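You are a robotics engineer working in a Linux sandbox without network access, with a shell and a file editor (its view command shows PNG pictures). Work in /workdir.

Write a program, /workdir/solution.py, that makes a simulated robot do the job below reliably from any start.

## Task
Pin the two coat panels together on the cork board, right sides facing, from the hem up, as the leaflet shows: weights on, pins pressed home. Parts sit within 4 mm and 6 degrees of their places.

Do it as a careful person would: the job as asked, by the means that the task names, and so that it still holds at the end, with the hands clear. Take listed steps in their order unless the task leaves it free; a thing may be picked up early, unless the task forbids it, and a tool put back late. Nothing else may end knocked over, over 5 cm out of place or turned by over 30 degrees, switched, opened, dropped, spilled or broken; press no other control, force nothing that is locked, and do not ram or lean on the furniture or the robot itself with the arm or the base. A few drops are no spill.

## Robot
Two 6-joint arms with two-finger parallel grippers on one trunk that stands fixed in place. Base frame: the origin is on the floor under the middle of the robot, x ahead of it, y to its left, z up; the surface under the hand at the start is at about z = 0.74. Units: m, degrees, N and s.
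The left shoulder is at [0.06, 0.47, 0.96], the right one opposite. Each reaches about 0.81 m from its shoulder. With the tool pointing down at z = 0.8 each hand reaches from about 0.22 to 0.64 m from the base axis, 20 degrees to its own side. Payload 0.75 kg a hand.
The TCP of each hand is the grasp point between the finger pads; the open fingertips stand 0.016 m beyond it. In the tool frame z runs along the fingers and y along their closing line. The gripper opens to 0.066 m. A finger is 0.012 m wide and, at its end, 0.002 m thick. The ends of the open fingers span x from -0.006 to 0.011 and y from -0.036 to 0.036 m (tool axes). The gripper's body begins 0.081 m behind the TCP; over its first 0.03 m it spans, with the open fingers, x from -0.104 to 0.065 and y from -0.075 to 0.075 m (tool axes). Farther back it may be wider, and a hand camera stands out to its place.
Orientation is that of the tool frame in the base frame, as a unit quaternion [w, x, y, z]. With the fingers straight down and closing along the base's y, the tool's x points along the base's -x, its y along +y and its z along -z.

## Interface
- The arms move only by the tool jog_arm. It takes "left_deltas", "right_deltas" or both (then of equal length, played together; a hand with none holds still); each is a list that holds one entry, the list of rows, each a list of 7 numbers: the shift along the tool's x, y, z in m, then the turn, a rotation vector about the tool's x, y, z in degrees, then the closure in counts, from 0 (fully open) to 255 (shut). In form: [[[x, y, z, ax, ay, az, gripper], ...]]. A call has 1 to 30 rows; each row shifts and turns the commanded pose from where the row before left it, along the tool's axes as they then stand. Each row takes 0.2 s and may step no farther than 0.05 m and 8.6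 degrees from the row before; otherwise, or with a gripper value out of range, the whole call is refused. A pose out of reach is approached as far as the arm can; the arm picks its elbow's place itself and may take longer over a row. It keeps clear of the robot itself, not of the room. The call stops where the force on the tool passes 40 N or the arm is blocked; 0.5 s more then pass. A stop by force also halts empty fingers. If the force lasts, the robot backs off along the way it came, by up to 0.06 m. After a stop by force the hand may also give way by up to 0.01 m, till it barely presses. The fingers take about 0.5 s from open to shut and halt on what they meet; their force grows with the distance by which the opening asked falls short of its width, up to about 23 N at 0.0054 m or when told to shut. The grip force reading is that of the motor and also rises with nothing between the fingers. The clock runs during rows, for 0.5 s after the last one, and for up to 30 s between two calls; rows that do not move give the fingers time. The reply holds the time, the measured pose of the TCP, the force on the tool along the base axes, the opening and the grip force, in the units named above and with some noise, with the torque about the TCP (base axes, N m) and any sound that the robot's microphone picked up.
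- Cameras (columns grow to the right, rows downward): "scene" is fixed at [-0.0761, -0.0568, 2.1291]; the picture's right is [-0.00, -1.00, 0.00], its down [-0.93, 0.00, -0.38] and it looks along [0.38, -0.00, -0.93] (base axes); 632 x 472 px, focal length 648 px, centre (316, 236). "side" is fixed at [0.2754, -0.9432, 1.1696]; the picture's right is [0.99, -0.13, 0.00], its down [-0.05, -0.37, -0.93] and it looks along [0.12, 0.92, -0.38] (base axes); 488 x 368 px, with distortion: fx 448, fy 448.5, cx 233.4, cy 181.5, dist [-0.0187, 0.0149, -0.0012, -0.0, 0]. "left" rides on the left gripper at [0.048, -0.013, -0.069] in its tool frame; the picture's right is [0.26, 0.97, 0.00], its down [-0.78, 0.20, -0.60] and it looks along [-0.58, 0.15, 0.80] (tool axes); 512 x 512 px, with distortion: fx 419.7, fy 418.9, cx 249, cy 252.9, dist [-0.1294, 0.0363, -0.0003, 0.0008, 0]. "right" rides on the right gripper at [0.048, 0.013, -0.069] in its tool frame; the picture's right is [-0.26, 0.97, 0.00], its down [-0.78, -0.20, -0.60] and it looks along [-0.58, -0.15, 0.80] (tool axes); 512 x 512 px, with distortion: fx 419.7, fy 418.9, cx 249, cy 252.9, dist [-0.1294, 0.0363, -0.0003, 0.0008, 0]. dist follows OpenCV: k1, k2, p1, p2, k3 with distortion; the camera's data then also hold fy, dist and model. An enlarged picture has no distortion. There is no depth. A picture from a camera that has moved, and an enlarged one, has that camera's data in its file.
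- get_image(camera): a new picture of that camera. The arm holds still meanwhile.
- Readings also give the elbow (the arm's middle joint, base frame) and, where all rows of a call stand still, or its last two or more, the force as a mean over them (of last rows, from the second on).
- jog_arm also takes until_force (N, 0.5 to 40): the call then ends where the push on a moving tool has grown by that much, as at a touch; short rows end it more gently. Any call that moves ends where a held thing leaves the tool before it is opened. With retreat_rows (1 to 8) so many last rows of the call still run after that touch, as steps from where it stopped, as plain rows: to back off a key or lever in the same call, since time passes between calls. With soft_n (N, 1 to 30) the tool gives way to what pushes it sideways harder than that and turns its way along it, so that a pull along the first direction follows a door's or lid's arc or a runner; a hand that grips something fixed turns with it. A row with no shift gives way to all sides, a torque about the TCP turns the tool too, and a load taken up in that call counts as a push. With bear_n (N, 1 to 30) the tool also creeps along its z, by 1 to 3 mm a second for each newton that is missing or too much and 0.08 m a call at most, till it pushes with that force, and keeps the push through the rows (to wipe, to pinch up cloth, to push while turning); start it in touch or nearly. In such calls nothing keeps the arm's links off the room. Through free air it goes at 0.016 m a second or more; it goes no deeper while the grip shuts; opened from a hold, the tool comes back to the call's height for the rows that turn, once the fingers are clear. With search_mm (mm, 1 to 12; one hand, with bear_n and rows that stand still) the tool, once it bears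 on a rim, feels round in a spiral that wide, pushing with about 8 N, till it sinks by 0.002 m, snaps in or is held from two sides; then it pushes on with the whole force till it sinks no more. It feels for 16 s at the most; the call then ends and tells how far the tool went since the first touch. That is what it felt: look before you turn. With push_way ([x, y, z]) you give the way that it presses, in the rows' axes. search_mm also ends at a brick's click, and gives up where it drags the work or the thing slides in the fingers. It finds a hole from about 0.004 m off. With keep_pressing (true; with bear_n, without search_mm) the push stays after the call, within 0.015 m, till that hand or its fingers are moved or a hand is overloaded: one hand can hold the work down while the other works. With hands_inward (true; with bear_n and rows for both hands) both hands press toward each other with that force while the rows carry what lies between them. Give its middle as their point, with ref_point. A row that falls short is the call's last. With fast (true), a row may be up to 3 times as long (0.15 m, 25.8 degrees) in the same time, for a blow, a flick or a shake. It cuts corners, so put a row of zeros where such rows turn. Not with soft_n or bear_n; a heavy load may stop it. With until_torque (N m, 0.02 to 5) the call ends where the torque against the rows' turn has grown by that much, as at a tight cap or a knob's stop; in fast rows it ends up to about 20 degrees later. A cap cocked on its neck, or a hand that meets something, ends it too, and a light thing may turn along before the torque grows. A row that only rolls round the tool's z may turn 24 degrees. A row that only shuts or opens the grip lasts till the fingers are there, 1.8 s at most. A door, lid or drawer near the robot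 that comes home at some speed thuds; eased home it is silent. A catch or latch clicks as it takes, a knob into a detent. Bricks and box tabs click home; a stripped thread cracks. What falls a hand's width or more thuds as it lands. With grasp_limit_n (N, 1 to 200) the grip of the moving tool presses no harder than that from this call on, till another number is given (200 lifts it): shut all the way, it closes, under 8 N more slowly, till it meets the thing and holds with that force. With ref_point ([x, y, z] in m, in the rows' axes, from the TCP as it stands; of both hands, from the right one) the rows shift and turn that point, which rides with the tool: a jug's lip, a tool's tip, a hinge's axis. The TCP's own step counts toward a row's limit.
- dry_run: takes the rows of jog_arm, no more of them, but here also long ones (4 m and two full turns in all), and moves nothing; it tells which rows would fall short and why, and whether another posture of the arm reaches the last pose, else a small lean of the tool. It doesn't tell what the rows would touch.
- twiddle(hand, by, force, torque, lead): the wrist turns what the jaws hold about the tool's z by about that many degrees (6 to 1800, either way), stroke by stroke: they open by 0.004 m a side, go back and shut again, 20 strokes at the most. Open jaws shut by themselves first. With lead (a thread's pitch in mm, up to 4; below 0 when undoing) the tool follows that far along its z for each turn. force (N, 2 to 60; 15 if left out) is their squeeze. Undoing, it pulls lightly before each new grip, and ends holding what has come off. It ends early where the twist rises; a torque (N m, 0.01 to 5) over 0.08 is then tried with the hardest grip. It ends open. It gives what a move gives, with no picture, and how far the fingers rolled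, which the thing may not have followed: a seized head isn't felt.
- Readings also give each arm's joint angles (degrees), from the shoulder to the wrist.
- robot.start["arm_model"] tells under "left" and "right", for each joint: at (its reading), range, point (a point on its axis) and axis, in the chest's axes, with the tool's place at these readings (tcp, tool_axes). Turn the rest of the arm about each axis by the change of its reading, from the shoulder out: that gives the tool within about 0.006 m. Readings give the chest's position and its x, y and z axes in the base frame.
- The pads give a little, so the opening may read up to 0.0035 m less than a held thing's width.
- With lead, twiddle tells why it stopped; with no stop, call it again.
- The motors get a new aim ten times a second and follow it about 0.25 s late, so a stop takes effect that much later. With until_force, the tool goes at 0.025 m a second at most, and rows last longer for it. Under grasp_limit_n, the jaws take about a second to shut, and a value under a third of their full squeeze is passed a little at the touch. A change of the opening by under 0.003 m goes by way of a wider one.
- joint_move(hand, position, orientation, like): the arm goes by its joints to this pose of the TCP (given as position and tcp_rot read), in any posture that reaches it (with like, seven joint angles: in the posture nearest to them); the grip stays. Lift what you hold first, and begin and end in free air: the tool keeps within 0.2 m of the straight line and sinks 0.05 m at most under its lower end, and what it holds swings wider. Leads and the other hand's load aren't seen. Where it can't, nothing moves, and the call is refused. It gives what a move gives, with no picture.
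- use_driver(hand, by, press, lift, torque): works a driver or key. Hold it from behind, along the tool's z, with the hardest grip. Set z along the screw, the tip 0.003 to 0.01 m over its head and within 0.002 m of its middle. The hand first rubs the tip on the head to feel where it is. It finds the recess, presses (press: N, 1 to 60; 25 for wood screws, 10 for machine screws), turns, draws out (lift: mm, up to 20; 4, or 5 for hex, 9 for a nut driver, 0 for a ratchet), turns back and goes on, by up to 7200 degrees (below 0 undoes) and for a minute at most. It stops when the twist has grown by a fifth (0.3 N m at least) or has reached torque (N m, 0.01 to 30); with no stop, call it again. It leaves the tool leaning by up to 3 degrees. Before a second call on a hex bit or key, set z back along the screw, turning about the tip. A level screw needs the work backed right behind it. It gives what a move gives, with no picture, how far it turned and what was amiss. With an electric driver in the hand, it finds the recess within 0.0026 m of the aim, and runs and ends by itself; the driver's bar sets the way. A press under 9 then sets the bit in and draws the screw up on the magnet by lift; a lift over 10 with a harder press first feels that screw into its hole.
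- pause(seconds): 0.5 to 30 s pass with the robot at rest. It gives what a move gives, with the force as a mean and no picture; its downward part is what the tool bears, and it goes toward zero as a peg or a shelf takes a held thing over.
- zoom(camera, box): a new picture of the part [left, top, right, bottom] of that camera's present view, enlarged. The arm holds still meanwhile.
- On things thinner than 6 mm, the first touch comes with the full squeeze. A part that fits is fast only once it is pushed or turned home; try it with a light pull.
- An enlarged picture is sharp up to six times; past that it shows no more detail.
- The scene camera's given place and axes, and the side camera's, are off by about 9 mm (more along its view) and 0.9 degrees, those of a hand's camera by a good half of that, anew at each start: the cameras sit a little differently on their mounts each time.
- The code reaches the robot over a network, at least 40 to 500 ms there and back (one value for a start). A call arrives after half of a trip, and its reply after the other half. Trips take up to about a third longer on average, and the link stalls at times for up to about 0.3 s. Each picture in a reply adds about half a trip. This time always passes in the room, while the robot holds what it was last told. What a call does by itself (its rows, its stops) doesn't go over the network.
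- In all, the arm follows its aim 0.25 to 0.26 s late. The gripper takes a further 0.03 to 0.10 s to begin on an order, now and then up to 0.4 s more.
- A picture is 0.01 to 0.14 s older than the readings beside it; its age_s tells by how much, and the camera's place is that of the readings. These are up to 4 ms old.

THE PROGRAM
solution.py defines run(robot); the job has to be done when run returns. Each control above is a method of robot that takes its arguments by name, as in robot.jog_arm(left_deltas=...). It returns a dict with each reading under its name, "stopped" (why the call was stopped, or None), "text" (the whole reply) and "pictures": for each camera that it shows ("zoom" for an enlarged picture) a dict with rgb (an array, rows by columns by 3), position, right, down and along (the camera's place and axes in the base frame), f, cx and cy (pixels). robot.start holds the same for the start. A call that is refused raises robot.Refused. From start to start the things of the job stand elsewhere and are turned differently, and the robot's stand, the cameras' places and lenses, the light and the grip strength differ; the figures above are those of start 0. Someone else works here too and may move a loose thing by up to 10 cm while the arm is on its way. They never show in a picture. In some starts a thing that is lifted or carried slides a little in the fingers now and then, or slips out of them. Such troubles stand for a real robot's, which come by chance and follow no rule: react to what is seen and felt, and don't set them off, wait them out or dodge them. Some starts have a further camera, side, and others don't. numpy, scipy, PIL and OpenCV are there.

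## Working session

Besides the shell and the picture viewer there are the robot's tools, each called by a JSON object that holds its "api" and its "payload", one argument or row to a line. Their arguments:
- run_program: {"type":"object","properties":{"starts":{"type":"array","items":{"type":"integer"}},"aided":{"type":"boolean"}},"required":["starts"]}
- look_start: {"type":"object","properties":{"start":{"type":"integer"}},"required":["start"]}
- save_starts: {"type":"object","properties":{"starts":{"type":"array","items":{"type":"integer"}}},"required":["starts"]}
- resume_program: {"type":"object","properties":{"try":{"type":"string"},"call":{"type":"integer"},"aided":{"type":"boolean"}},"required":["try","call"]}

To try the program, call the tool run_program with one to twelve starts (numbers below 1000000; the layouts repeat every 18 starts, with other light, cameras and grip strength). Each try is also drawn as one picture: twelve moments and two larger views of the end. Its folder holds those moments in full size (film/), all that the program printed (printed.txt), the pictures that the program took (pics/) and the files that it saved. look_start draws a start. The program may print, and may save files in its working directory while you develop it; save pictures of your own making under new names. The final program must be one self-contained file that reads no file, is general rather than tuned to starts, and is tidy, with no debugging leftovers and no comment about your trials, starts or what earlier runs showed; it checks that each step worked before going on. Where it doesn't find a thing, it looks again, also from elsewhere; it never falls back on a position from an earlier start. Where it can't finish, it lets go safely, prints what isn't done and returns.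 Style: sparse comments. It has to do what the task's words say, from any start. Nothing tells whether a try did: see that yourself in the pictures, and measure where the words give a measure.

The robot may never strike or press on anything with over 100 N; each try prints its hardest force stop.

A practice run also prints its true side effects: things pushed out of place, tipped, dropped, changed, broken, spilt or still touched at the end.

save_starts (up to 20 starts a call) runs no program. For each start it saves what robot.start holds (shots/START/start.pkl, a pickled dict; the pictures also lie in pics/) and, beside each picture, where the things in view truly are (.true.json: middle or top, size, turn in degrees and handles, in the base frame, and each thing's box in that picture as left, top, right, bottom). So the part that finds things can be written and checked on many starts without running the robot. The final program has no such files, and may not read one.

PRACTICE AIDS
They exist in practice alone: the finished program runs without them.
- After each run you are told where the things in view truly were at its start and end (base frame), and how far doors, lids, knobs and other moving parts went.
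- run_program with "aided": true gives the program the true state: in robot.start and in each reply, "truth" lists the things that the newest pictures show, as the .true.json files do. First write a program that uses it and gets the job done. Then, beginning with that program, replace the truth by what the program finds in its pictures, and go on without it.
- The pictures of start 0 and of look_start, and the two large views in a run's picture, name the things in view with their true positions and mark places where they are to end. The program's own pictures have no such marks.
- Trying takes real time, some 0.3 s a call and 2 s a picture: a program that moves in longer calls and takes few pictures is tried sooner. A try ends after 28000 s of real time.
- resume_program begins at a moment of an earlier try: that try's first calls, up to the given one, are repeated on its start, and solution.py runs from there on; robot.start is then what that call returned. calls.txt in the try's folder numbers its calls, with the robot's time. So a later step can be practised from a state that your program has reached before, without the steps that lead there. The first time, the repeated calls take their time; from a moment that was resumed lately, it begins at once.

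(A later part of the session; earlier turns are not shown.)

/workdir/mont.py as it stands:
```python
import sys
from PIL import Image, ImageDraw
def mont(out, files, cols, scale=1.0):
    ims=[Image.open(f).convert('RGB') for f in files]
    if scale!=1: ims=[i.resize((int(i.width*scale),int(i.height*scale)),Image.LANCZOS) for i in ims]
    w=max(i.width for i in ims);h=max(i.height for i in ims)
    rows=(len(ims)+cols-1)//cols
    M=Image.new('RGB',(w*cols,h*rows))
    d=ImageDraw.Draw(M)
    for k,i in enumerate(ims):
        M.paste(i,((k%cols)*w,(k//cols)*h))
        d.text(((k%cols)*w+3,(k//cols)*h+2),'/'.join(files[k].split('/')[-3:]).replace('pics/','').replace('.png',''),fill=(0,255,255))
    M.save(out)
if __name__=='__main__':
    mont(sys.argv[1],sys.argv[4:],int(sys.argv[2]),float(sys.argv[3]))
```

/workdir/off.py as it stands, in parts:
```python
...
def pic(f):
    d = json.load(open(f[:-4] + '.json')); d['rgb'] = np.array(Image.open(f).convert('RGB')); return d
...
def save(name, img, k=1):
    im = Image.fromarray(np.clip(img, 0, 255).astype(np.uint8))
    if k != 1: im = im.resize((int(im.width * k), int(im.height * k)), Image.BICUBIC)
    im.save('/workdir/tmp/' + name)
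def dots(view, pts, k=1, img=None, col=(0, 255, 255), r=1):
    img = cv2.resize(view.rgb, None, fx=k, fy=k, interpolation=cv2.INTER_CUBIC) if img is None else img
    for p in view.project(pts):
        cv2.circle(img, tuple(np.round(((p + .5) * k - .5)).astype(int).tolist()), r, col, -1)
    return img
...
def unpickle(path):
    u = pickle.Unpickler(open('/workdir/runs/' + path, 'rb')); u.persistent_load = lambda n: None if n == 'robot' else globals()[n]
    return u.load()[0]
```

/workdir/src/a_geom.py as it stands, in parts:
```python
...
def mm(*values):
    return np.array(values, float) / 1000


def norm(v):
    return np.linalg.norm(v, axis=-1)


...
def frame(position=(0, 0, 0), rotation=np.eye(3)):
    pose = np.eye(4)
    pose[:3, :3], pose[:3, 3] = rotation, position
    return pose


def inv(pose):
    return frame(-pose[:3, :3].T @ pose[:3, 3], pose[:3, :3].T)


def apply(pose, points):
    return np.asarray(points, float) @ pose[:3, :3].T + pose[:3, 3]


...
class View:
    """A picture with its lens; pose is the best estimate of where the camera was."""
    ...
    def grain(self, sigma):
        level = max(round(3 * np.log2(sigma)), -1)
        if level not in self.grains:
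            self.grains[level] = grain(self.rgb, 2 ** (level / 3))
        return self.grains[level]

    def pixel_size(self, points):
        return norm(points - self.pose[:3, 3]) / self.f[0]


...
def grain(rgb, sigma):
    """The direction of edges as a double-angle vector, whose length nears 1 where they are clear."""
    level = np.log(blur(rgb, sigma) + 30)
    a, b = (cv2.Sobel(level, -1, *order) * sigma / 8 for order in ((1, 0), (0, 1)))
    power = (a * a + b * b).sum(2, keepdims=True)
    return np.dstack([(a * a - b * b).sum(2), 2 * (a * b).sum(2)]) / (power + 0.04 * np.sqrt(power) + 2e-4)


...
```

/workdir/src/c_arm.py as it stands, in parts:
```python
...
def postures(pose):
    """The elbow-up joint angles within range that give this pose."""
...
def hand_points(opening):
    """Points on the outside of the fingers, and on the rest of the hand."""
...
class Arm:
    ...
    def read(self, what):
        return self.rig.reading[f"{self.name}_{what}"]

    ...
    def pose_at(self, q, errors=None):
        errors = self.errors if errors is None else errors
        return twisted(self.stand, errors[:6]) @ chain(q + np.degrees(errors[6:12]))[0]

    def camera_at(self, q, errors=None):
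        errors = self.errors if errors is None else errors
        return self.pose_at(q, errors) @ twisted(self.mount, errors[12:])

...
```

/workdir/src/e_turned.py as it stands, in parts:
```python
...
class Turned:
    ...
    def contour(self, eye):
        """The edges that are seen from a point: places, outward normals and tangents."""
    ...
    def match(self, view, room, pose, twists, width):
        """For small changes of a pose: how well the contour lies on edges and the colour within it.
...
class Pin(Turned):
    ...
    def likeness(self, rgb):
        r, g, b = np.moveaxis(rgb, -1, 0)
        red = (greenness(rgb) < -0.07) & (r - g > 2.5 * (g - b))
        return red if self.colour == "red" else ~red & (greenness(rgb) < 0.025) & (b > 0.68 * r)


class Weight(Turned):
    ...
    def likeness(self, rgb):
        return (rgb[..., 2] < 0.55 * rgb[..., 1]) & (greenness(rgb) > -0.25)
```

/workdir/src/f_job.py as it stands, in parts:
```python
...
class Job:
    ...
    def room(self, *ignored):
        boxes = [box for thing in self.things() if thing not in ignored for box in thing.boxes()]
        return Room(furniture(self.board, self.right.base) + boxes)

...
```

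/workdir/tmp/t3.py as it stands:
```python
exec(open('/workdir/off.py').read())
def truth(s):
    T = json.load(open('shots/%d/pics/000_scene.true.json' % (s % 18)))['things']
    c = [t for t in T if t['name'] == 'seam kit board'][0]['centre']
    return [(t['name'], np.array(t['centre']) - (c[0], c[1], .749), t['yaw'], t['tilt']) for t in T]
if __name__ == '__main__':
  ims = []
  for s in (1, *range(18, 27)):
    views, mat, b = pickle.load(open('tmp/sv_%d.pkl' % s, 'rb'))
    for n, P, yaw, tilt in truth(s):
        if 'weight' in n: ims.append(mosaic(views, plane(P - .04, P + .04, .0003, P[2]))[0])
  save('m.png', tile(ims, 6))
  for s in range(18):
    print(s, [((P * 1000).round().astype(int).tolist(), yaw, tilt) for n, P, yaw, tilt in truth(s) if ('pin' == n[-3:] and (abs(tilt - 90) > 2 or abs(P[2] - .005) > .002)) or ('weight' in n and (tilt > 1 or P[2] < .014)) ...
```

{"api": "run_program", "payload": {
  "starts": [1,3,5,10,12,14,16,17],
  "aided": true
}}

```text
start 1: the program ran to its end; ended at 254 s after 102 calls; force stops 0; side effects: seam pin is still touched; picture: runs/044_start1/film.png
truly, at the start (base frame, m): trial side panel middle [0.543, 0.276, 0.764], turned -90.0 degrees; trial front panel middle [0.543, -0.129, 0.764], turned 90.0 degrees; brass cloth weight middle [0.504, 0.384, 0.765], turned 87.0 degrees; brass cloth weight middle [0.642, 0.473, 0.765], turned -106.0 degrees; push pin middle [0.407, -0.273, 0.768], turned 72.0 degrees; push pin middle [0.464, -0.363, 0.754], turned -92.0 degrees; push pin middle [0.48, -0.253, 0.768], turned -90.0 degrees; push pin middle [0.478, -0.334, 0.754], turned -19.0 degrees; push pin middle [0.53, -0.253, 0.768], turned -90.0 degrees; push pin middle [0.574,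 -0.368, 0.754], turned 61.0 degrees; push pin middle [0.576, -0.282, 0.769], turned 73.0 degrees; push pin middle [0.655, -0.368, 0.754], turned 104.0 degrees; push pin middle [0.667, -0.263, 0.754], turned -91.0 degrees; pinning board middle [0.54, 0.06, 0.761], turned -90.0 degrees; seam kit board middle [0.54, 0.06, 0.752], turned -90.0 degrees
truly, at the end (base frame, m): trial side panel middle [0.543, 0.276, 0.764], turned -90.0 degrees; trial front panel middle [0.542, -0.129, 0.764], turned 90.0 degrees; brass cloth weight middle [0.504, 0.384, 0.765], turned 87.0 degrees; brass cloth weight middle [0.642, 0.473, 0.765], turned -106.0 degrees; push pin middle [0.392, -0.273, 0.755], turned 90.0 degrees; push pin middle [0.463, -0.363, 0.755], turned -92.0 degrees; push pin middle [0.479, -0.253, 0.768], turned -90.0 degrees; push pin middle [0.477, -0.334, 0.755], turned -19.0 degrees; push pin middle [0.529, -0.252, 0.809], turned -88.0 degrees; push pin middle [0.573, -0.368, 0.755], turned 61.0 degrees; push pin middle [0.407, -0.066, 0.755], turned 140.0 degrees; push pin middle [0.654, -0.368, 0.755], turned 104.0 degrees; push pin middle [0.666, -0.264, 0.755], turned -91.0 degrees; seam kit board middle [0.539, 0.06, 0.752], turned -90.0 degrees; pinning board middle [0.539, 0.06, 0.761], turned -90.0 degrees

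start 3: the program ran to its end; ended at 254 s after 102 calls; force stops 0; side effects: seam pin is still touched; picture: runs/044_start3/film.png
truly, at the start (base frame, m): trial side panel middle [0.543, 0.226, 0.764], turned -90.0 degrees; trial front panel middle [0.543, -0.179, 0.764], turned 90.0 degrees; brass cloth weight middle [0.495, 0.41, 0.765], turned -112.0 degrees; brass cloth weight middle [0.568, 0.44, 0.765], turned 150.0 degrees; push pin middle [0.459, -0.273, 0.754], turned -109.0 degrees; push pin middle [0.455, -0.348, 0.768], turned -90.0 degrees; push pin middle [0.505, -0.252, 0.754], turned -113.0 degrees; push pin middle [0.526, -0.361, 0.768], turned -107.0 degrees; push pin middle [0.555, -0.266, 0.754], turned -137.0 degrees; push pin middle [0.555, -0.348, 0.768], turned -90.0 degrees; push pin middle [0.58, -0.303, 0.768], turned -90.0 degrees; push pin middle [0.678, -0.4, 0.754], turned -138.0 degrees; push pin middle [0.598, -0.248, 0.754], turned 92.0 degrees; seam kit board middle [0.54, 0.01, 0.752], turned -90.0 degrees; pinning board middle [0.54, 0.01, 0.761], turned -90.0 degrees
truly, at the end (base frame, m): trial side panel middle [0.542, 0.225, 0.764], turned -90.0 degrees; trial front panel middle [0.539, -0.18, 0.764], turned 90.0 degrees; brass cloth weight middle [0.495, 0.409, 0.765], turned -113.0 degrees; brass cloth weight middle [0.568, 0.439, 0.765], turned 150.0 degrees; push pin middle [0.454, -0.273, 0.755], turned -110.0 degrees; push pin middle [0.449, -0.348, 0.768], turned -91.0 degrees; push pin middle [0.499, -0.252, 0.755], turned -114.0 degrees; push pin middle [0.409, -0.117, 0.755], turned -47.0 degrees; push pin middle [0.551, -0.266, 0.755], turned -137.0 degrees; push pin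 middle [0.549, -0.349, 0.768], turned -91.0 degrees; push pin middle [0.575, -0.304, 0.807], turned -87.0 degrees; push pin middle [0.673, -0.401, 0.755], turned -139.0 degrees; push pin middle [0.593, -0.249, 0.755], turned 91.0 degrees; seam kit board middle [0.537, 0.009, 0.752], turned -90.0 degrees; pinning board middle [0.537, 0.009, 0.761], turned -90.0 degrees

start 5: the program ran to its end; ended at 257 s after 98 calls; force stops 0; side effects: seam pin is still touched; picture: runs/044_start5/film.png
truly, at the start (base frame, m): trial side panel middle [0.543, 0.226, 0.764], turned -90.0 degrees; trial front panel middle [0.543, -0.179, 0.764], turned 90.0 degrees; brass cloth weight middle [0.451, 0.337, 0.765], turned 60.0 degrees; brass cloth weight middle [0.623, 0.464, 0.761], turned -56.0 degrees; push pin middle [0.463, -0.241, 0.754], turned 39.0 degrees; push pin middle [0.412, -0.386, 0.754], turned 172.0 degrees; push pin middle [0.493, -0.277, 0.754], turned -108.0 degrees; push pin middle [0.486, -0.386, 0.754], turned -23.0 degrees; push pin middle [0.53, -0.303, 0.768], turned -90.0 degrees; push pin middle [0.591, -0.405, 0.754], turned -34.0 degrees; push pin middle [0.634, -0.288, 0.769], turned 117.0 degrees; push pin middle [0.659, -0.407, 0.754], turned -26.0 degrees; push pin middle [0.667, -0.249, 0.754], turned -166.0 degrees; seam kit board middle [0.54, 0.01, 0.752], turned -90.0 degrees; pinning board middle [0.54, 0.01, 0.761], turned -90.0 degrees
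truly, at the end (base frame, m): trial side panel middle [0.543, 0.226, 0.764], turned -90.0 degrees; trial front panel middle [0.543, -0.179, 0.764], turned 90.0 degrees; brass cloth weight middle [0.451, 0.337, 0.765], turned 60.0 degrees; brass cloth weight middle [0.623, 0.465, 0.761], turned -56.0 degrees; push pin middle [0.463, -0.241, 0.755], turned 39.0 degrees; push pin middle [0.412, -0.386, 0.755], turned 172.0 degrees; push pin middle [0.493, -0.277, 0.755], turned -108.0 degrees; push pin middle [0.485, -0.386, 0.755], turned -23.0 degrees; push pin middle [0.53, -0.304, 0.808], turned -85.0 degrees; push pin middle [0.59, -0.405, 0.755], turned -34.0 degrees; push pin middle [0.409, -0.122, 0.754], turned -51.0 degrees; push pin middle [0.658, -0.407, 0.755], turned -26.0 degrees; push pin middle [0.667, -0.249, 0.755], turned -166.0 degrees; seam kit board middle [0.54, 0.01, 0.752], turned -90.0 degrees; pinning board middle [0.54, 0.01, 0.761], turned -90.0 degrees

start 10: the program ran to its end; ended at 166 s after 74 calls; force stops 0; side effects: seam pin is still touched; picture: runs/044_start10/film.png
truly, at the start (base frame, m): trial side panel middle [0.493, 0.176, 0.764], turned -90.0 degrees; trial front panel middle [0.493, -0.229, 0.764], turned 90.0 degrees; brass cloth weight middle [0.451, 0.377, 0.765], turned 78.0 degrees; brass cloth weight middle [0.575, 0.283, 0.765], turned -176.0 degrees; push pin middle [0.373, -0.312, 0.754], turned -102.0 degrees; push pin middle [0.316, -0.383, 0.754], turned -131.0 degrees; push pin middle [0.434, -0.332, 0.763], turned 180.0 degrees; push pin middle [0.405, -0.472, 0.754], turned 60.0 degrees; push pin middle [0.48, -0.353, 0.768], turned -90.0 degrees; push pin middle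 [0.492, -0.495, 0.754], turned -1.0 degrees; push pin middle [0.53, -0.353, 0.768], turned -90.0 degrees; push pin middle [0.521, -0.471, 0.755], turned -69.0 degrees; push pin middle [0.602, -0.324, 0.754], turned -108.0 degrees; pinning board middle [0.49, -0.04, 0.761], turned -90.0 degrees; seam kit board middle [0.49, -0.04, 0.752], turned -90.0 degrees
truly, at the end (base frame, m): trial side panel middle [0.491, 0.175, 0.764], turned -91.0 degrees; trial front panel middle [0.487, -0.23, 0.764], turned 89.0 degrees; brass cloth weight middle [0.451, 0.377, 0.765], turned 78.0 degrees; brass cloth weight middle [0.574, 0.282, 0.765], turned -176.0 degrees; push pin middle [0.366, -0.311, 0.755], turned -102.0 degrees; push pin middle [0.308, -0.382, 0.755], turned -132.0 degrees; push pin middle [0.427, -0.332, 0.763], turned 179.0 degrees; push pin middle [0.396, -0.472, 0.755], turned 59.0 degrees; push pin middle [0.472, -0.352, 0.807], turned -86.0 degrees; push pin middle [0.492, -0.495, 0.754], turned -1.0 degrees; push pin middle [0.523, -0.354, 0.768], turned -91.0 degrees; push pin middle [0.513, -0.472, 0.755], turned -69.0 degrees; push pin middle [0.596, -0.325, 0.755], turned -108.0 degrees; seam kit board middle [0.486, -0.041, 0.752], turned -91.0 degrees; pinning board middle [0.486, -0.041, 0.761], turned -91.0 degrees

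start 12: the program ran to its end; ended at 226 s after 104 calls; force stops 0; side effects: seam pin is still touched; picture: runs/044_start12/film.png
truly, at the start (base frame, m): trial side panel middle [0.443, 0.176, 0.764], turned -90.0 degrees; trial front panel middle [0.443, -0.229, 0.764], turned 90.0 degrees; brass cloth weight middle [0.369, 0.411, 0.762], turned -138.0 degrees; brass cloth weight middle [0.479, 0.418, 0.76], turned 115.0 degrees; push pin middle [0.302, -0.339, 0.754], turned 5.0 degrees; push pin middle [0.366, -0.44, 0.755], turned 6.0 degrees; push pin middle [0.389, -0.324, 0.754], turned -89.0 degrees; push pin middle [0.426, -0.38, 0.769], turned -116.0 degrees; push pin middle [0.45, -0.286, 0.754], turned 96.0 degrees; push pin middle [0.455, -0.398, 0.768], turned -90.0 degrees; push pin middle [0.569, -0.286, 0.754], turned -123.0 degrees; push pin middle [0.55, -0.452, 0.754], turned 63.0 degrees; push pin middle [0.61, -0.319, 0.755], turned 25.0 degrees; pinning board middle [0.44, -0.04, 0.761], turned -90.0 degrees; seam kit board middle [0.44, -0.04, 0.752], turned -90.0 degrees
truly, at the end (base frame, m): trial side panel middle [0.443, 0.176, 0.764], turned -90.0 degrees; trial front panel middle [0.443, -0.229, 0.764], turned 90.0 degrees; brass cloth weight middle [0.369, 0.412, 0.762], turned -138.0 degrees; brass cloth weight middle [0.479, 0.418, 0.76], turned 115.0 degrees; push pin middle [0.301, -0.339, 0.755], turned 5.0 degrees; push pin middle [0.366, -0.44, 0.755], turned 6.0 degrees; push pin middle [0.388, -0.324, 0.754], turned -90.0 degrees; push pin middle [0.302, -0.175, 0.755], turned -39.0 degrees; push pin middle [0.449, -0.286, 0.754], turned 96.0 degrees; push pin middle [0.454,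 -0.397, 0.809], turned -84.0 degrees; push pin middle [0.568, -0.286, 0.755], turned -123.0 degrees; push pin middle [0.549, -0.452, 0.755], turned 63.0 degrees; push pin middle [0.61, -0.319, 0.755], turned 25.0 degrees; seam kit board middle [0.44, -0.04, 0.752], turned -90.0 degrees; pinning board middle [0.44, -0.04, 0.761], turned -90.0 degrees; seam leaflet middle [0.765, -0.147, 0.873], turned -91.0 degrees

start 14: the program ran to its end; ended at 163 s after 73 calls; force stops 0; side effects: none; picture: runs/044_start14/film.png
truly, at the start (base frame, m): trial side panel middle [0.443, 0.276, 0.764], turned -90.0 degrees; trial front panel middle [0.443, -0.129, 0.764], turned 90.0 degrees; brass cloth weight middle [0.388, 0.458, 0.765], turned 127.0 degrees; brass cloth weight middle [0.459, 0.457, 0.765], turned -79.0 degrees; push pin middle [0.293, -0.28, 0.754], turned 90.0 degrees; push pin middle [0.358, -0.366, 0.754], turned 18.0 degrees; push pin middle [0.38, -0.253, 0.768], turned -90.0 degrees; push pin middle [0.432, -0.34, 0.754], turned -6.0 degrees; push pin middle [0.418, -0.208, 0.754], turned 119.0 degrees; push pin middle [0.471, -0.325, 0.754], turned -58.0 degrees; push pin middle [0.477, -0.234, 0.768], turned -79.0 degrees; push pin middle [0.575, -0.335, 0.755], turned -30.0 degrees; push pin middle [0.515, -0.223, 0.754], turned 119.0 degrees; pinning board middle [0.44, 0.06, 0.761], turned -90.0 degrees; seam kit board middle [0.44, 0.06, 0.752], turned -90.0 degrees
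truly, at the end (base frame, m): trial side panel middle [0.443, 0.276, 0.764], turned -90.0 degrees; trial front panel middle [0.443, -0.129, 0.764], turned 90.0 degrees; brass cloth weight middle [0.388, 0.458, 0.765], turned 127.0 degrees; brass cloth weight middle [0.459, 0.457, 0.765], turned -79.0 degrees; push pin middle [0.293, -0.28, 0.754], turned 90.0 degrees; push pin middle [0.358, -0.366, 0.754], turned 18.0 degrees; push pin middle [0.38, -0.253, 0.768], turned -90.0 degrees; push pin middle [0.432, -0.34, 0.754], turned -6.0 degrees; push pin middle [0.418, -0.208, 0.754], turned 119.0 degrees; push pin middle [0.471, -0.325, 0.754], turned -58.0 degrees; push pin middle [0.484, -0.216, 0.755], turned -14.0 degrees; push pin middle [0.575, -0.335, 0.755], turned -30.0 degrees; push pin middle [0.515, -0.223, 0.754], turned 119.0 degrees; seam kit board middle [0.44, 0.06, 0.752], turned -90.0 degrees; pinning board middle [0.44, 0.06, 0.761], turned -90.0 degrees

start 16: the program ran to its end; ended at 235 s after 99 calls; force stops 0; side effects: seam pin is still touched; picture: runs/044_start16/film.png
truly, at the start (base frame, m): trial side panel middle [0.543, 0.226, 0.764], turned -90.0 degrees; trial front panel middle [0.543, -0.179, 0.764], turned 90.0 degrees; brass cloth weight middle [0.391, 0.38, 0.765], turned 33.0 degrees; brass cloth weight middle [0.585, 0.411, 0.765], turned -94.0 degrees; push pin middle [0.397, -0.247, 0.754], turned -129.0 degrees; push pin middle [0.394, -0.411, 0.754], turned -29.0 degrees; push pin middle [0.48, -0.303, 0.768], turned -90.0 degrees; push pin middle [0.456, -0.395, 0.754], turned 100.0 degrees; push pin middle [0.53, -0.303, 0.768], turned -90.0 degrees; push pin middle [0.566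, -0.372, 0.754], turned -66.0 degrees; push pin middle [0.559, -0.298, 0.769], turned 116.0 degrees; push pin middle [0.593, -0.451, 0.745], turned -125.0 degrees; push pin middle [0.666, -0.333, 0.754], turned -173.0 degrees; pinning board middle [0.54, 0.01, 0.761], turned -90.0 degrees; seam kit board middle [0.54, 0.01, 0.752], turned -90.0 degrees
truly, at the end (base frame, m): trial side panel middle [0.543, 0.226, 0.764], turned -90.0 degrees; trial front panel middle [0.543, -0.179, 0.764], turned 90.0 degrees; brass cloth weight middle [0.391, 0.38, 0.765], turned 33.0 degrees; brass cloth weight middle [0.585, 0.411, 0.765], turned -94.0 degrees; push pin middle [0.397, -0.247, 0.755], turned -129.0 degrees; push pin middle [0.393, -0.411, 0.755], turned -29.0 degrees; push pin middle [0.48, -0.303, 0.768], turned -90.0 degrees; push pin middle [0.455, -0.395, 0.754], turned 100.0 degrees; push pin middle [0.53, -0.299, 0.808], turned -89.0 degrees; push pin middle [0.566, -0.372, 0.754], turned -66.0 degrees; push pin middle [0.407, -0.122, 0.754], turned 129.0 degrees; push pin middle [0.593, -0.451, 0.745], turned -125.0 degrees; push pin middle [0.666, -0.333, 0.755], turned -173.0 degrees; seam kit board middle [0.54, 0.01, 0.752], turned -90.0 degrees; pinning board middle [0.54, 0.01, 0.761], turned -90.0 degrees

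start 17: the program ran to its end; ended at 220 s after 96 calls; force stops 0; side effects: seam pin is still touched; picture: runs/044_start17/film.png
truly, at the start (base frame, m): trial side panel middle [0.443, 0.276, 0.764], turned -90.0 degrees; trial front panel middle [0.443, -0.129, 0.764], turned 90.0 degrees; brass cloth weight middle [0.381, 0.512, 0.761], turned -91.0 degrees; brass cloth weight middle [0.518, 0.386, 0.765], turned 139.0 degrees; push pin middle [0.301, -0.239, 0.754], turned -26.0 degrees; push pin middle [0.363, -0.344, 0.754], turned -60.0 degrees; push pin middle [0.377, -0.219, 0.754], turned -16.0 degrees; push pin middle [0.45, -0.37, 0.754], turned -102.0 degrees; push pin middle [0.426, -0.273, 0.768], turned 17.0 degrees; push pin middle [0.497, -0.358, 0.754], turned -143.0 degrees; push pin middle [0.48, -0.253, 0.768], turned -90.0 degrees; push pin middle [0.566, -0.363, 0.754], turned -37.0 degrees; push pin middle [0.584, -0.223, 0.754], turned 111.0 degrees; pinning board middle [0.44, 0.06, 0.761], turned -90.0 degrees; seam kit board middle [0.44, 0.06, 0.752], turned -90.0 degrees
truly, at the end (base frame, m): trial side panel middle [0.443, 0.276, 0.764], turned -90.0 degrees; trial front panel middle [0.442, -0.129, 0.764], turned 90.0 degrees; brass cloth weight middle [0.381, 0.512, 0.761], turned -91.0 degrees; brass cloth weight middle [0.518, 0.386, 0.765], turned 139.0 degrees; push pin middle [0.3, -0.239, 0.755], turned -26.0 degrees; push pin middle [0.362, -0.344, 0.755], turned -60.0 degrees; push pin middle [0.376, -0.219, 0.755], turned -16.0 degrees; push pin middle [0.304, -0.072, 0.755], turned 144.0 degrees; push pin middle [0.479, -0.253, 0.807], turned -89.0 degrees; push pin middle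 [0.584, -0.223, 0.755], turned 111.0 degrees; seam kit board middle [0.44, 0.06, 0.752], turned -90.0 degrees; pinning board middle [0.44, 0.06, 0.761], turned -90.0 degrees
```

```bash
cd /workdir; for d in runs/044*; do echo == $d; ./L "tug|FAIL|TAKEN|STOP|NOTE|REFU|free the" $(basename $d) | sed -E 's/([0-9])\.[0-9]+/\1/g' | cut -c1-100 | paste -sd' ' ; done
```

```text
== runs/044_start1
41 tug [-0 -0 0] [5, 3, -6] 10 42 tug [-0 -0 0] [5, 2, -7] 10 42 cheapest free the red pin 0 49 cheapest free the red pin 0 54 tug [-0 -2 2] [3, 0, -7] 9 56 tug [-0 -3 3] [2, -1, -6] 9 58 tug [-1 -3 3] [2, -3, -6] 9 60 tug [-1 -4 3] [-1, -2, -6] 9 62 tug [-0 -1 5] [0, 0, -2] 9 64 tug [0 0 17] [1, -0, -0] 9 64 FAILURE the red pin was stuck in the block 93 tug [-0 -0 5] [0, 0, -0] 10 94 tug [-0 -0 10] [0, 0, -1] 10 96 TAKEN
== runs/044_start10
40 tug [-0 -0 1] [5, 3, -4] 10 41 tug [-0 -0 2] [8, 4, -11] 10 42 tug [-0 -0 3] [6, 4, -4] 10 43 tug [-0 -0 3] [8, 2, -10] 10 43 FAILURE there is no way to free the white pin 45 STOPPED jog_arm stopped in row 6 (right hand): the held thing left the tool; the commanded  71 tug [-0 -0 3] [1, 0, -2] 10 72 tug [-0 -0 9] [0, 0, -2] 10 74 TAKEN
== runs/044_start12
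45 tug [-0 -0 0] [6, 2, -8] 9 46 tug [-0 -0 0] [2, 1, -4] 9 46 cheapest free the white pin 0 51 cheapest free the white pin -0 57 tug [-0 0 2] [5, 1, -9] 9 59 tug [-1 1 2] [2, 0, -10] 9 61 tug [-1 2 2] [1, 0, -9] 10 63 tug [-1 2 2] [2, 1, -9] 10 65 tug [-0 0 4] [1, 1, -2] 9 67 tug [1 -0 9] [0, 1, -0] 9 69 tug [0 0 19] [-0, 0, -1] 9 69 FAILURE the white pin was stuck in the block 72 REFUSED joint_move it found no way there; nothing moved 100 tug [-0 -0 4] [1, -0, -0] 9 101 tug [-1 -0 10] [5, 0, -1] 9 103 TAKEN
== runs/044_start14
44 tug [-0 1 4] [-1, 0, 0] 9 45 tug [0 1 11] [-0, -0, -0] 9 47 TAKEN 73 FAILURE the white pin is not where it was
== runs/044_start16
39 tug [-0 0 0] [17, 0, 0] 10 40 tug [-0 -0 0] [0, 3, -3] 10 40 cheapest free the white pin -1 47 cheapest free the white pin -1 53 tug [-0 -1 2] [2, 0, -6] 10 55 tug [-0 -2 3] [-0, -2, -7] 10 57 tug [-0 -3 3] [2, -2, -5] 10 59 tug [-1 -3 2] [-1, -0, -3] 10 61 tug [-1 -3 3] [0, -2, -1] 10 63 tug [0 0 7] [0, -0, -1] 10 65 tug [-0 -0 17] [0, 0, -0] 10 65 FAILURE the white pin was stuck in the block 68 REFUSED joint_move it found no way there; nothing moved 95 tug [-0 -1 5] [-0, -0, -1] 10 96 tug [0 0 11] [-0, -0, -1] 10 98 TAKEN
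== runs/044_start17
41 tug [-0 -0 0] [5, 3, -6] 10 42 tug [-0 -0 0] [5, 2, -7] 10 42 cheapest free the red pin 0 49 cheapest free the red pin 0 54 tug [-0 -2 2] [3, 0, -7] 9 56 tug [-0 -3 3] [2, -1, -6] 9 58 tug [-1 -3 3] [2, -3, -6] 9 60 tug [-1 -4 3] [-1, -2, -6] 9 62 tug [-0 -1 5] [0, 0, -2] 9 64 tug [0 0 17] [1, -0, -0] 9 64 FAILURE the red pin was stuck in the block 93 tug [-0 -0 5] [0, 0, -0] 10 94 tug [-0 -0 10] [0, 0, -1] 10 96 TAKEN
== runs/044_start3
43 tug [-0 -0 0] [8, 1, -8] 9 44 tug [-1 -0 0] [6, 1, -8] 9 44 cheapest free the white pin -1 49 cheapest free the white pin -1 55 tug [-0 0 4] [3, 2, -3] 9 57 tug [-2 2 6] [-2, 0, -2] 9 59 tug [-6 2 7] [0, 2, -7] 9 61 tug [-5 3 6] [-2, 2, -3] 9 63 tug [-5 3 8] [-2, 5, -3] 9 65 tug [-2 0 7] [1, 0, -1] 9 67 tug [-1 -0 16] [0, 0, -1] 9 67 FAILURE the white pin was stuck in the block 70 REFUSED joint_move it found no way there; nothing moved 98 tug [-0 -0 5] [-0, 0, 0] 9 99 tug [1 0 13] [-0, 0, -0] 9 101 TAKEN
== runs/044_start5
41 tug [-0 -0 0] [3, 0, -5] 10 42 tug [-0 -0 0] [0, -1, -3] 10 42 cheapest free the white pin -1 47 cheapest free the white pin -1 53 tug [-1 0 2] [4, 2, -6] 9 55 tug [-1 -1 3] [-2, -0, -5] 9 57 tug [-2 -1 2] [-5, -1, -6] 9 59 tug [-2 -2 2] [3, 1, -5] 9 61 tug [-2 -3 1] [5, -2, -5] 9 63 tug [-1 -0 5] [2, -0, -2] 9 65 tug [-1 0 18] [-0, -0, -1] 9 65 FAILURE the white pin was stuck in the block 67 REFUSED joint_move it found no way there; nothing moved 94 tug [-0 -0 5] [2, -0, 0] 10 95 tug [0 -0 11] [1, 0, -0] 10 97 TAKEN
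```

```bash
cd /workdir && ./L "inspect|shown.*|loose" 044_start14 | tail -4; grep -h -A1 "inspect" runs/044*/log.txt | grep shown | awk '{print $4,$6,$7}' | paste -sd';'; python3 mont.py tmp/m.png 4 0.6 runs/044_start14/k*take.png runs/044_start16/k09*take.png runs/044_start16/k*held.png
```

```text
69 shown white pin 0.689 1.0 82 [-60.1 -312.7 24.] [-0.9 1. -0.] [0.02 0.02 1.]
69 loose b[19 397 14]^ b[-52 398 14]^ r[80 -280 6] r[-152 -340 5] r[-17 -265 5] w[45 -271 5] w[-8 -405 6] w[133 -400 5] w[-80 -430 5] w[27 -388 6] w[-60 -313 24]^
73 inspect white pin [-60.14 -312.7 24.] now [-0.86 -2.89 -0.01] 0.962
73 shown white pin 0.415 0.476 108 [-61. -315.6 24.] [0.1 0.7 0.] [0.01 -0. 1.]
white 0.622 0.929;white 0.691 0.929;red 0.838 1.0;white 0.746 1.0;red 0.813 1.0;white 0.45 0.429;white 0.672 0.976;white 0.467 0.452;white 0.669 0.952;white 0.415 0.476;white 0.638 0.762;white 0.676 1.0;red 0.828 1.0;red 0.839 1.0;red 0.709 0.976;white 0.614 1.0;white 0.605 1.0;white 0.71 1.0;white 0.604 1.0;white 0.729 1.0;white 0.742 0.952;red 0.838 1.0
```

View /workdir/tmp/m.png

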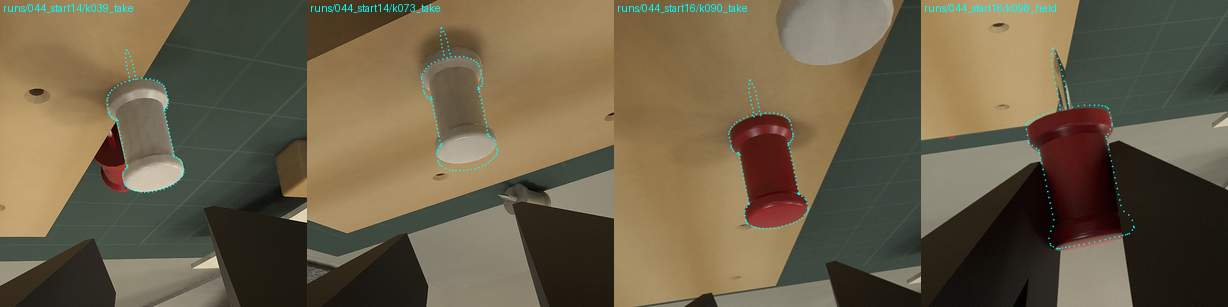

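```bash
cd /workdir && cat off.py tmp/fake.py; ls runs/044_start14/pics | tail -4; cat runs/044_start14/pics/$(ls runs/044_start14/pics | grep -v true | grep json | tail -1) | tr -d ' \n' | cut -c1-600; echo; ./L "held|inspect|miss" 044_start16 | tail -8
```

```text
"""offline helpers"""
import glob, json, os, pickle, sys
import numpy as np
from PIL import Image
src = ''.join(open(f).read() for f in sorted(glob.glob('/workdir/src/[a-z]_*.py')))
open('/workdir/tmp/lib.py', 'w').write(src)
exec(compile(src, '/workdir/tmp/lib.py', 'exec'))
np.set_printoptions(precision=2, suppress=True, linewidth=220)
def log(*a): print(*[round(float(v), 3) if isinstance(v, (float, np.floating)) else v for v in a])
def show(T): return '%s %s' % ((T[:3, 3] * 1000).round(1), np.degrees(turn_of(T)).round(1))
def keep(*a, **k): pass
def pic(f):
    d = json.load(open(f[:-4] + '.json')); d['rgb'] = np.array(Image.open(f).convert('RGB')); return d
class Replay:
    def __init__(s, run):
        s.files = [f for f in sorted(glob.glob(run + '/pics/*.png')) if '/000_' not in f]
        s.robot = s; s.start = {'pictures': {'scene': pic(run + '/pics/000_scene.png')}}
    def picture(s, cam, box=None): return View(pic(s.files.pop(0)))
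def save(name, img, k=1):
    im = Image.fromarray(np.clip(img, 0, 255).astype(np.uint8))
    if k != 1: im = im.resize((int(im.width * k), int(im.height * k)), Image.BICUBIC)
    im.save('/workdir/tmp/' + name)
def dots(view, pts, k=1, img=None, col=(0, 255, 255), r=1):
    img = cv2.resize(view.rgb, None, fx=k, fy=k, interpolation=cv2.INTER_CUBIC) if img is None else img
    for p in view.project(pts):
        cv2.circle(img, tuple(np.round(((p + .5) * k - .5)).astype(int).tolist()), r, col, -1)
    return img
def tile(ims, cols):
    h = max(i.shape[0] for i in ims); w = max(i.shape[1] for i in ims)
    M = np.zeros((h * ((len(ims) + cols - 1) // cols), w * cols, 3), np.float32)
    for k, i in enumerate(ims): M[k // cols * h:k // cols * h + i.shape[0], k % cols * w:k % cols * w + i.shape[1]] = i
    return M
def unpickle(path):
    u = pickle.Unpickler(open('/workdir/runs/' + path, 'rb')); u.persistent_load = lambda n: None if n == 'robot' else globals()[n]
    return u.load()[0]
exec(open('/workdir/tmp/t3.py').read().split('if __name__')[0])
import time
class R: pass
def fakejob(s):
    r = R(); r.start = pickle.load(open('shots/%d/start.pkl' % (s % 18), 'rb')); job = Job(r)
    c = [t for t in json.load(open('shots/%d/pics/000_scene.true.json' % (s % 18)))['things'] if t['name'] == 'seam kit board'][0]['centre']
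    for a in job.arms: a.stand = inv(frame((c[0], c[1], .749))) @ a.shoulder
    job.board = frame(Z * CORK); job.c = c
    return job
086_scene.json
086_scene.png
089_zoom.json
089_zoom.png
{"position":[0.4079,-0.1499,0.8227],"right":[0.9292,-0.348,0.1241],"down":[-0.1444,-0.0331,0.989],"along":[-0.3401,-0.9369,-0.081],"f":933.4,"cx":335.2,"cy":598.7,"age_s":0.04}

50 r miss [0.2 -0.4 1.4] 0.3 F [2 0 -1] o 16.6
51 r miss [0.1 -0.7 1.2] 0.2 F [7 2 4] o 10.1
90 inspect red pin [-9.71 -312.32 24.] now [-0.25 -0.02 -0.] 1.014
91 r miss [-1.3 0.3 -1.7] 0.2 F [-2 0 0] o 18.0
92 r miss [-0.3 -1.1 -0.8] 0.2 F [0 -1 -1] o 18.0
93 r miss [-0.4 1.6 0.5] 0.3 F [1 1 -1] o 18.0
94 r miss [0.6 0.5 0.9] 0.4 F [-1 -1 0] o 10.1
98 held [0.3 1.2 0.5] [-0. 4.4 -0.] 0.01
```

```bash
cd /workdir && cat > tmp/t22.py <<'EOF'
exec(open('/workdir/off.py').read())
def handview(job, f, opening=.018):
    arm = job.right; view = View(pic(f))
    pose = inv(arm.shoulder) @ view.given @ inv(arm.mount)
    q = min(postures(pose), key=lambda q: abs(q[3]))
    view.pose = arm.camera_at(q)
    fingers = hand_points(opening)[0]
    view.hidden = [apply(arm.pose_at(q), fingers[s * fingers[:, 1] >= 0]) for s in (-1, 1)]
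    return view
if __name__ == '__main__':
    job = unpickle('044_start14/step2.pkl')
    view = handview(job, 'runs/044_start14/pics/089_zoom.png')
    pin = min(job.loose, key=lambda t: norm(t.pose[:3, 3] - mm(-60, -313, 24))); room = job.room(pin)
    P = frame(mm(-60, -313, 24))
    for w in mm(1.2, .8, .5, .35, .2):
        tw = np.array([[x, y, 0, 0, 0, 0] for y in mm(-4, -3, -2, -1, -.5, 0, .5, 1, 2) for x in np.linspace(-.002, .002, 17)])
        f, c, n = pin.match(view, room, P, tw, w)
        print(w, f.reshape(9, -1).max(1), c.reshape(9, -1).max(1))
    save('m.png', np.hstack([dots(view, apply(P, pin.contour(apply(inv(P), view.pose[:3, 3]))[0])), np.dstack([pin.likeness(view.soft) * 255.] * 3), np.dstack([norm(view.grain(.00035 / view.pixel_size(P[:3, 3]))) * 255.] * 3)]))
EOF
python3 tmp/t22.py
```

```text
0.0012 [0.37 0.44 0.45 0.42 0.4  0.38 0.35 0.33 0.34] [0.64 0.62 0.62 0.57 0.6  0.57 0.6  0.55 0.52]
0.0008 [0.33 0.42 0.45 0.43 0.42 0.42 0.43 0.42 0.4 ] [0.64 0.62 0.62 0.57 0.6  0.57 0.6  0.55 0.52]
0.0005 [0.27 0.37 0.42 0.4  0.44 0.48 0.5  0.46 0.42] [0.64 0.62 0.62 0.57 0.6  0.57 0.6  0.55 0.52]
0.00035 [0.22 0.33 0.36 0.29 0.4  0.49 0.52 0.47 0.36] [0.64 0.62 0.62 0.57 0.6  0.57 0.6  0.55 0.52]
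0.0002 [0.18 0.28 0.3  0.21 0.29 0.45 0.5  0.45 0.28] [0.64 0.62 0.62 0.57 0.6  0.57 0.6  0.55 0.52]
```

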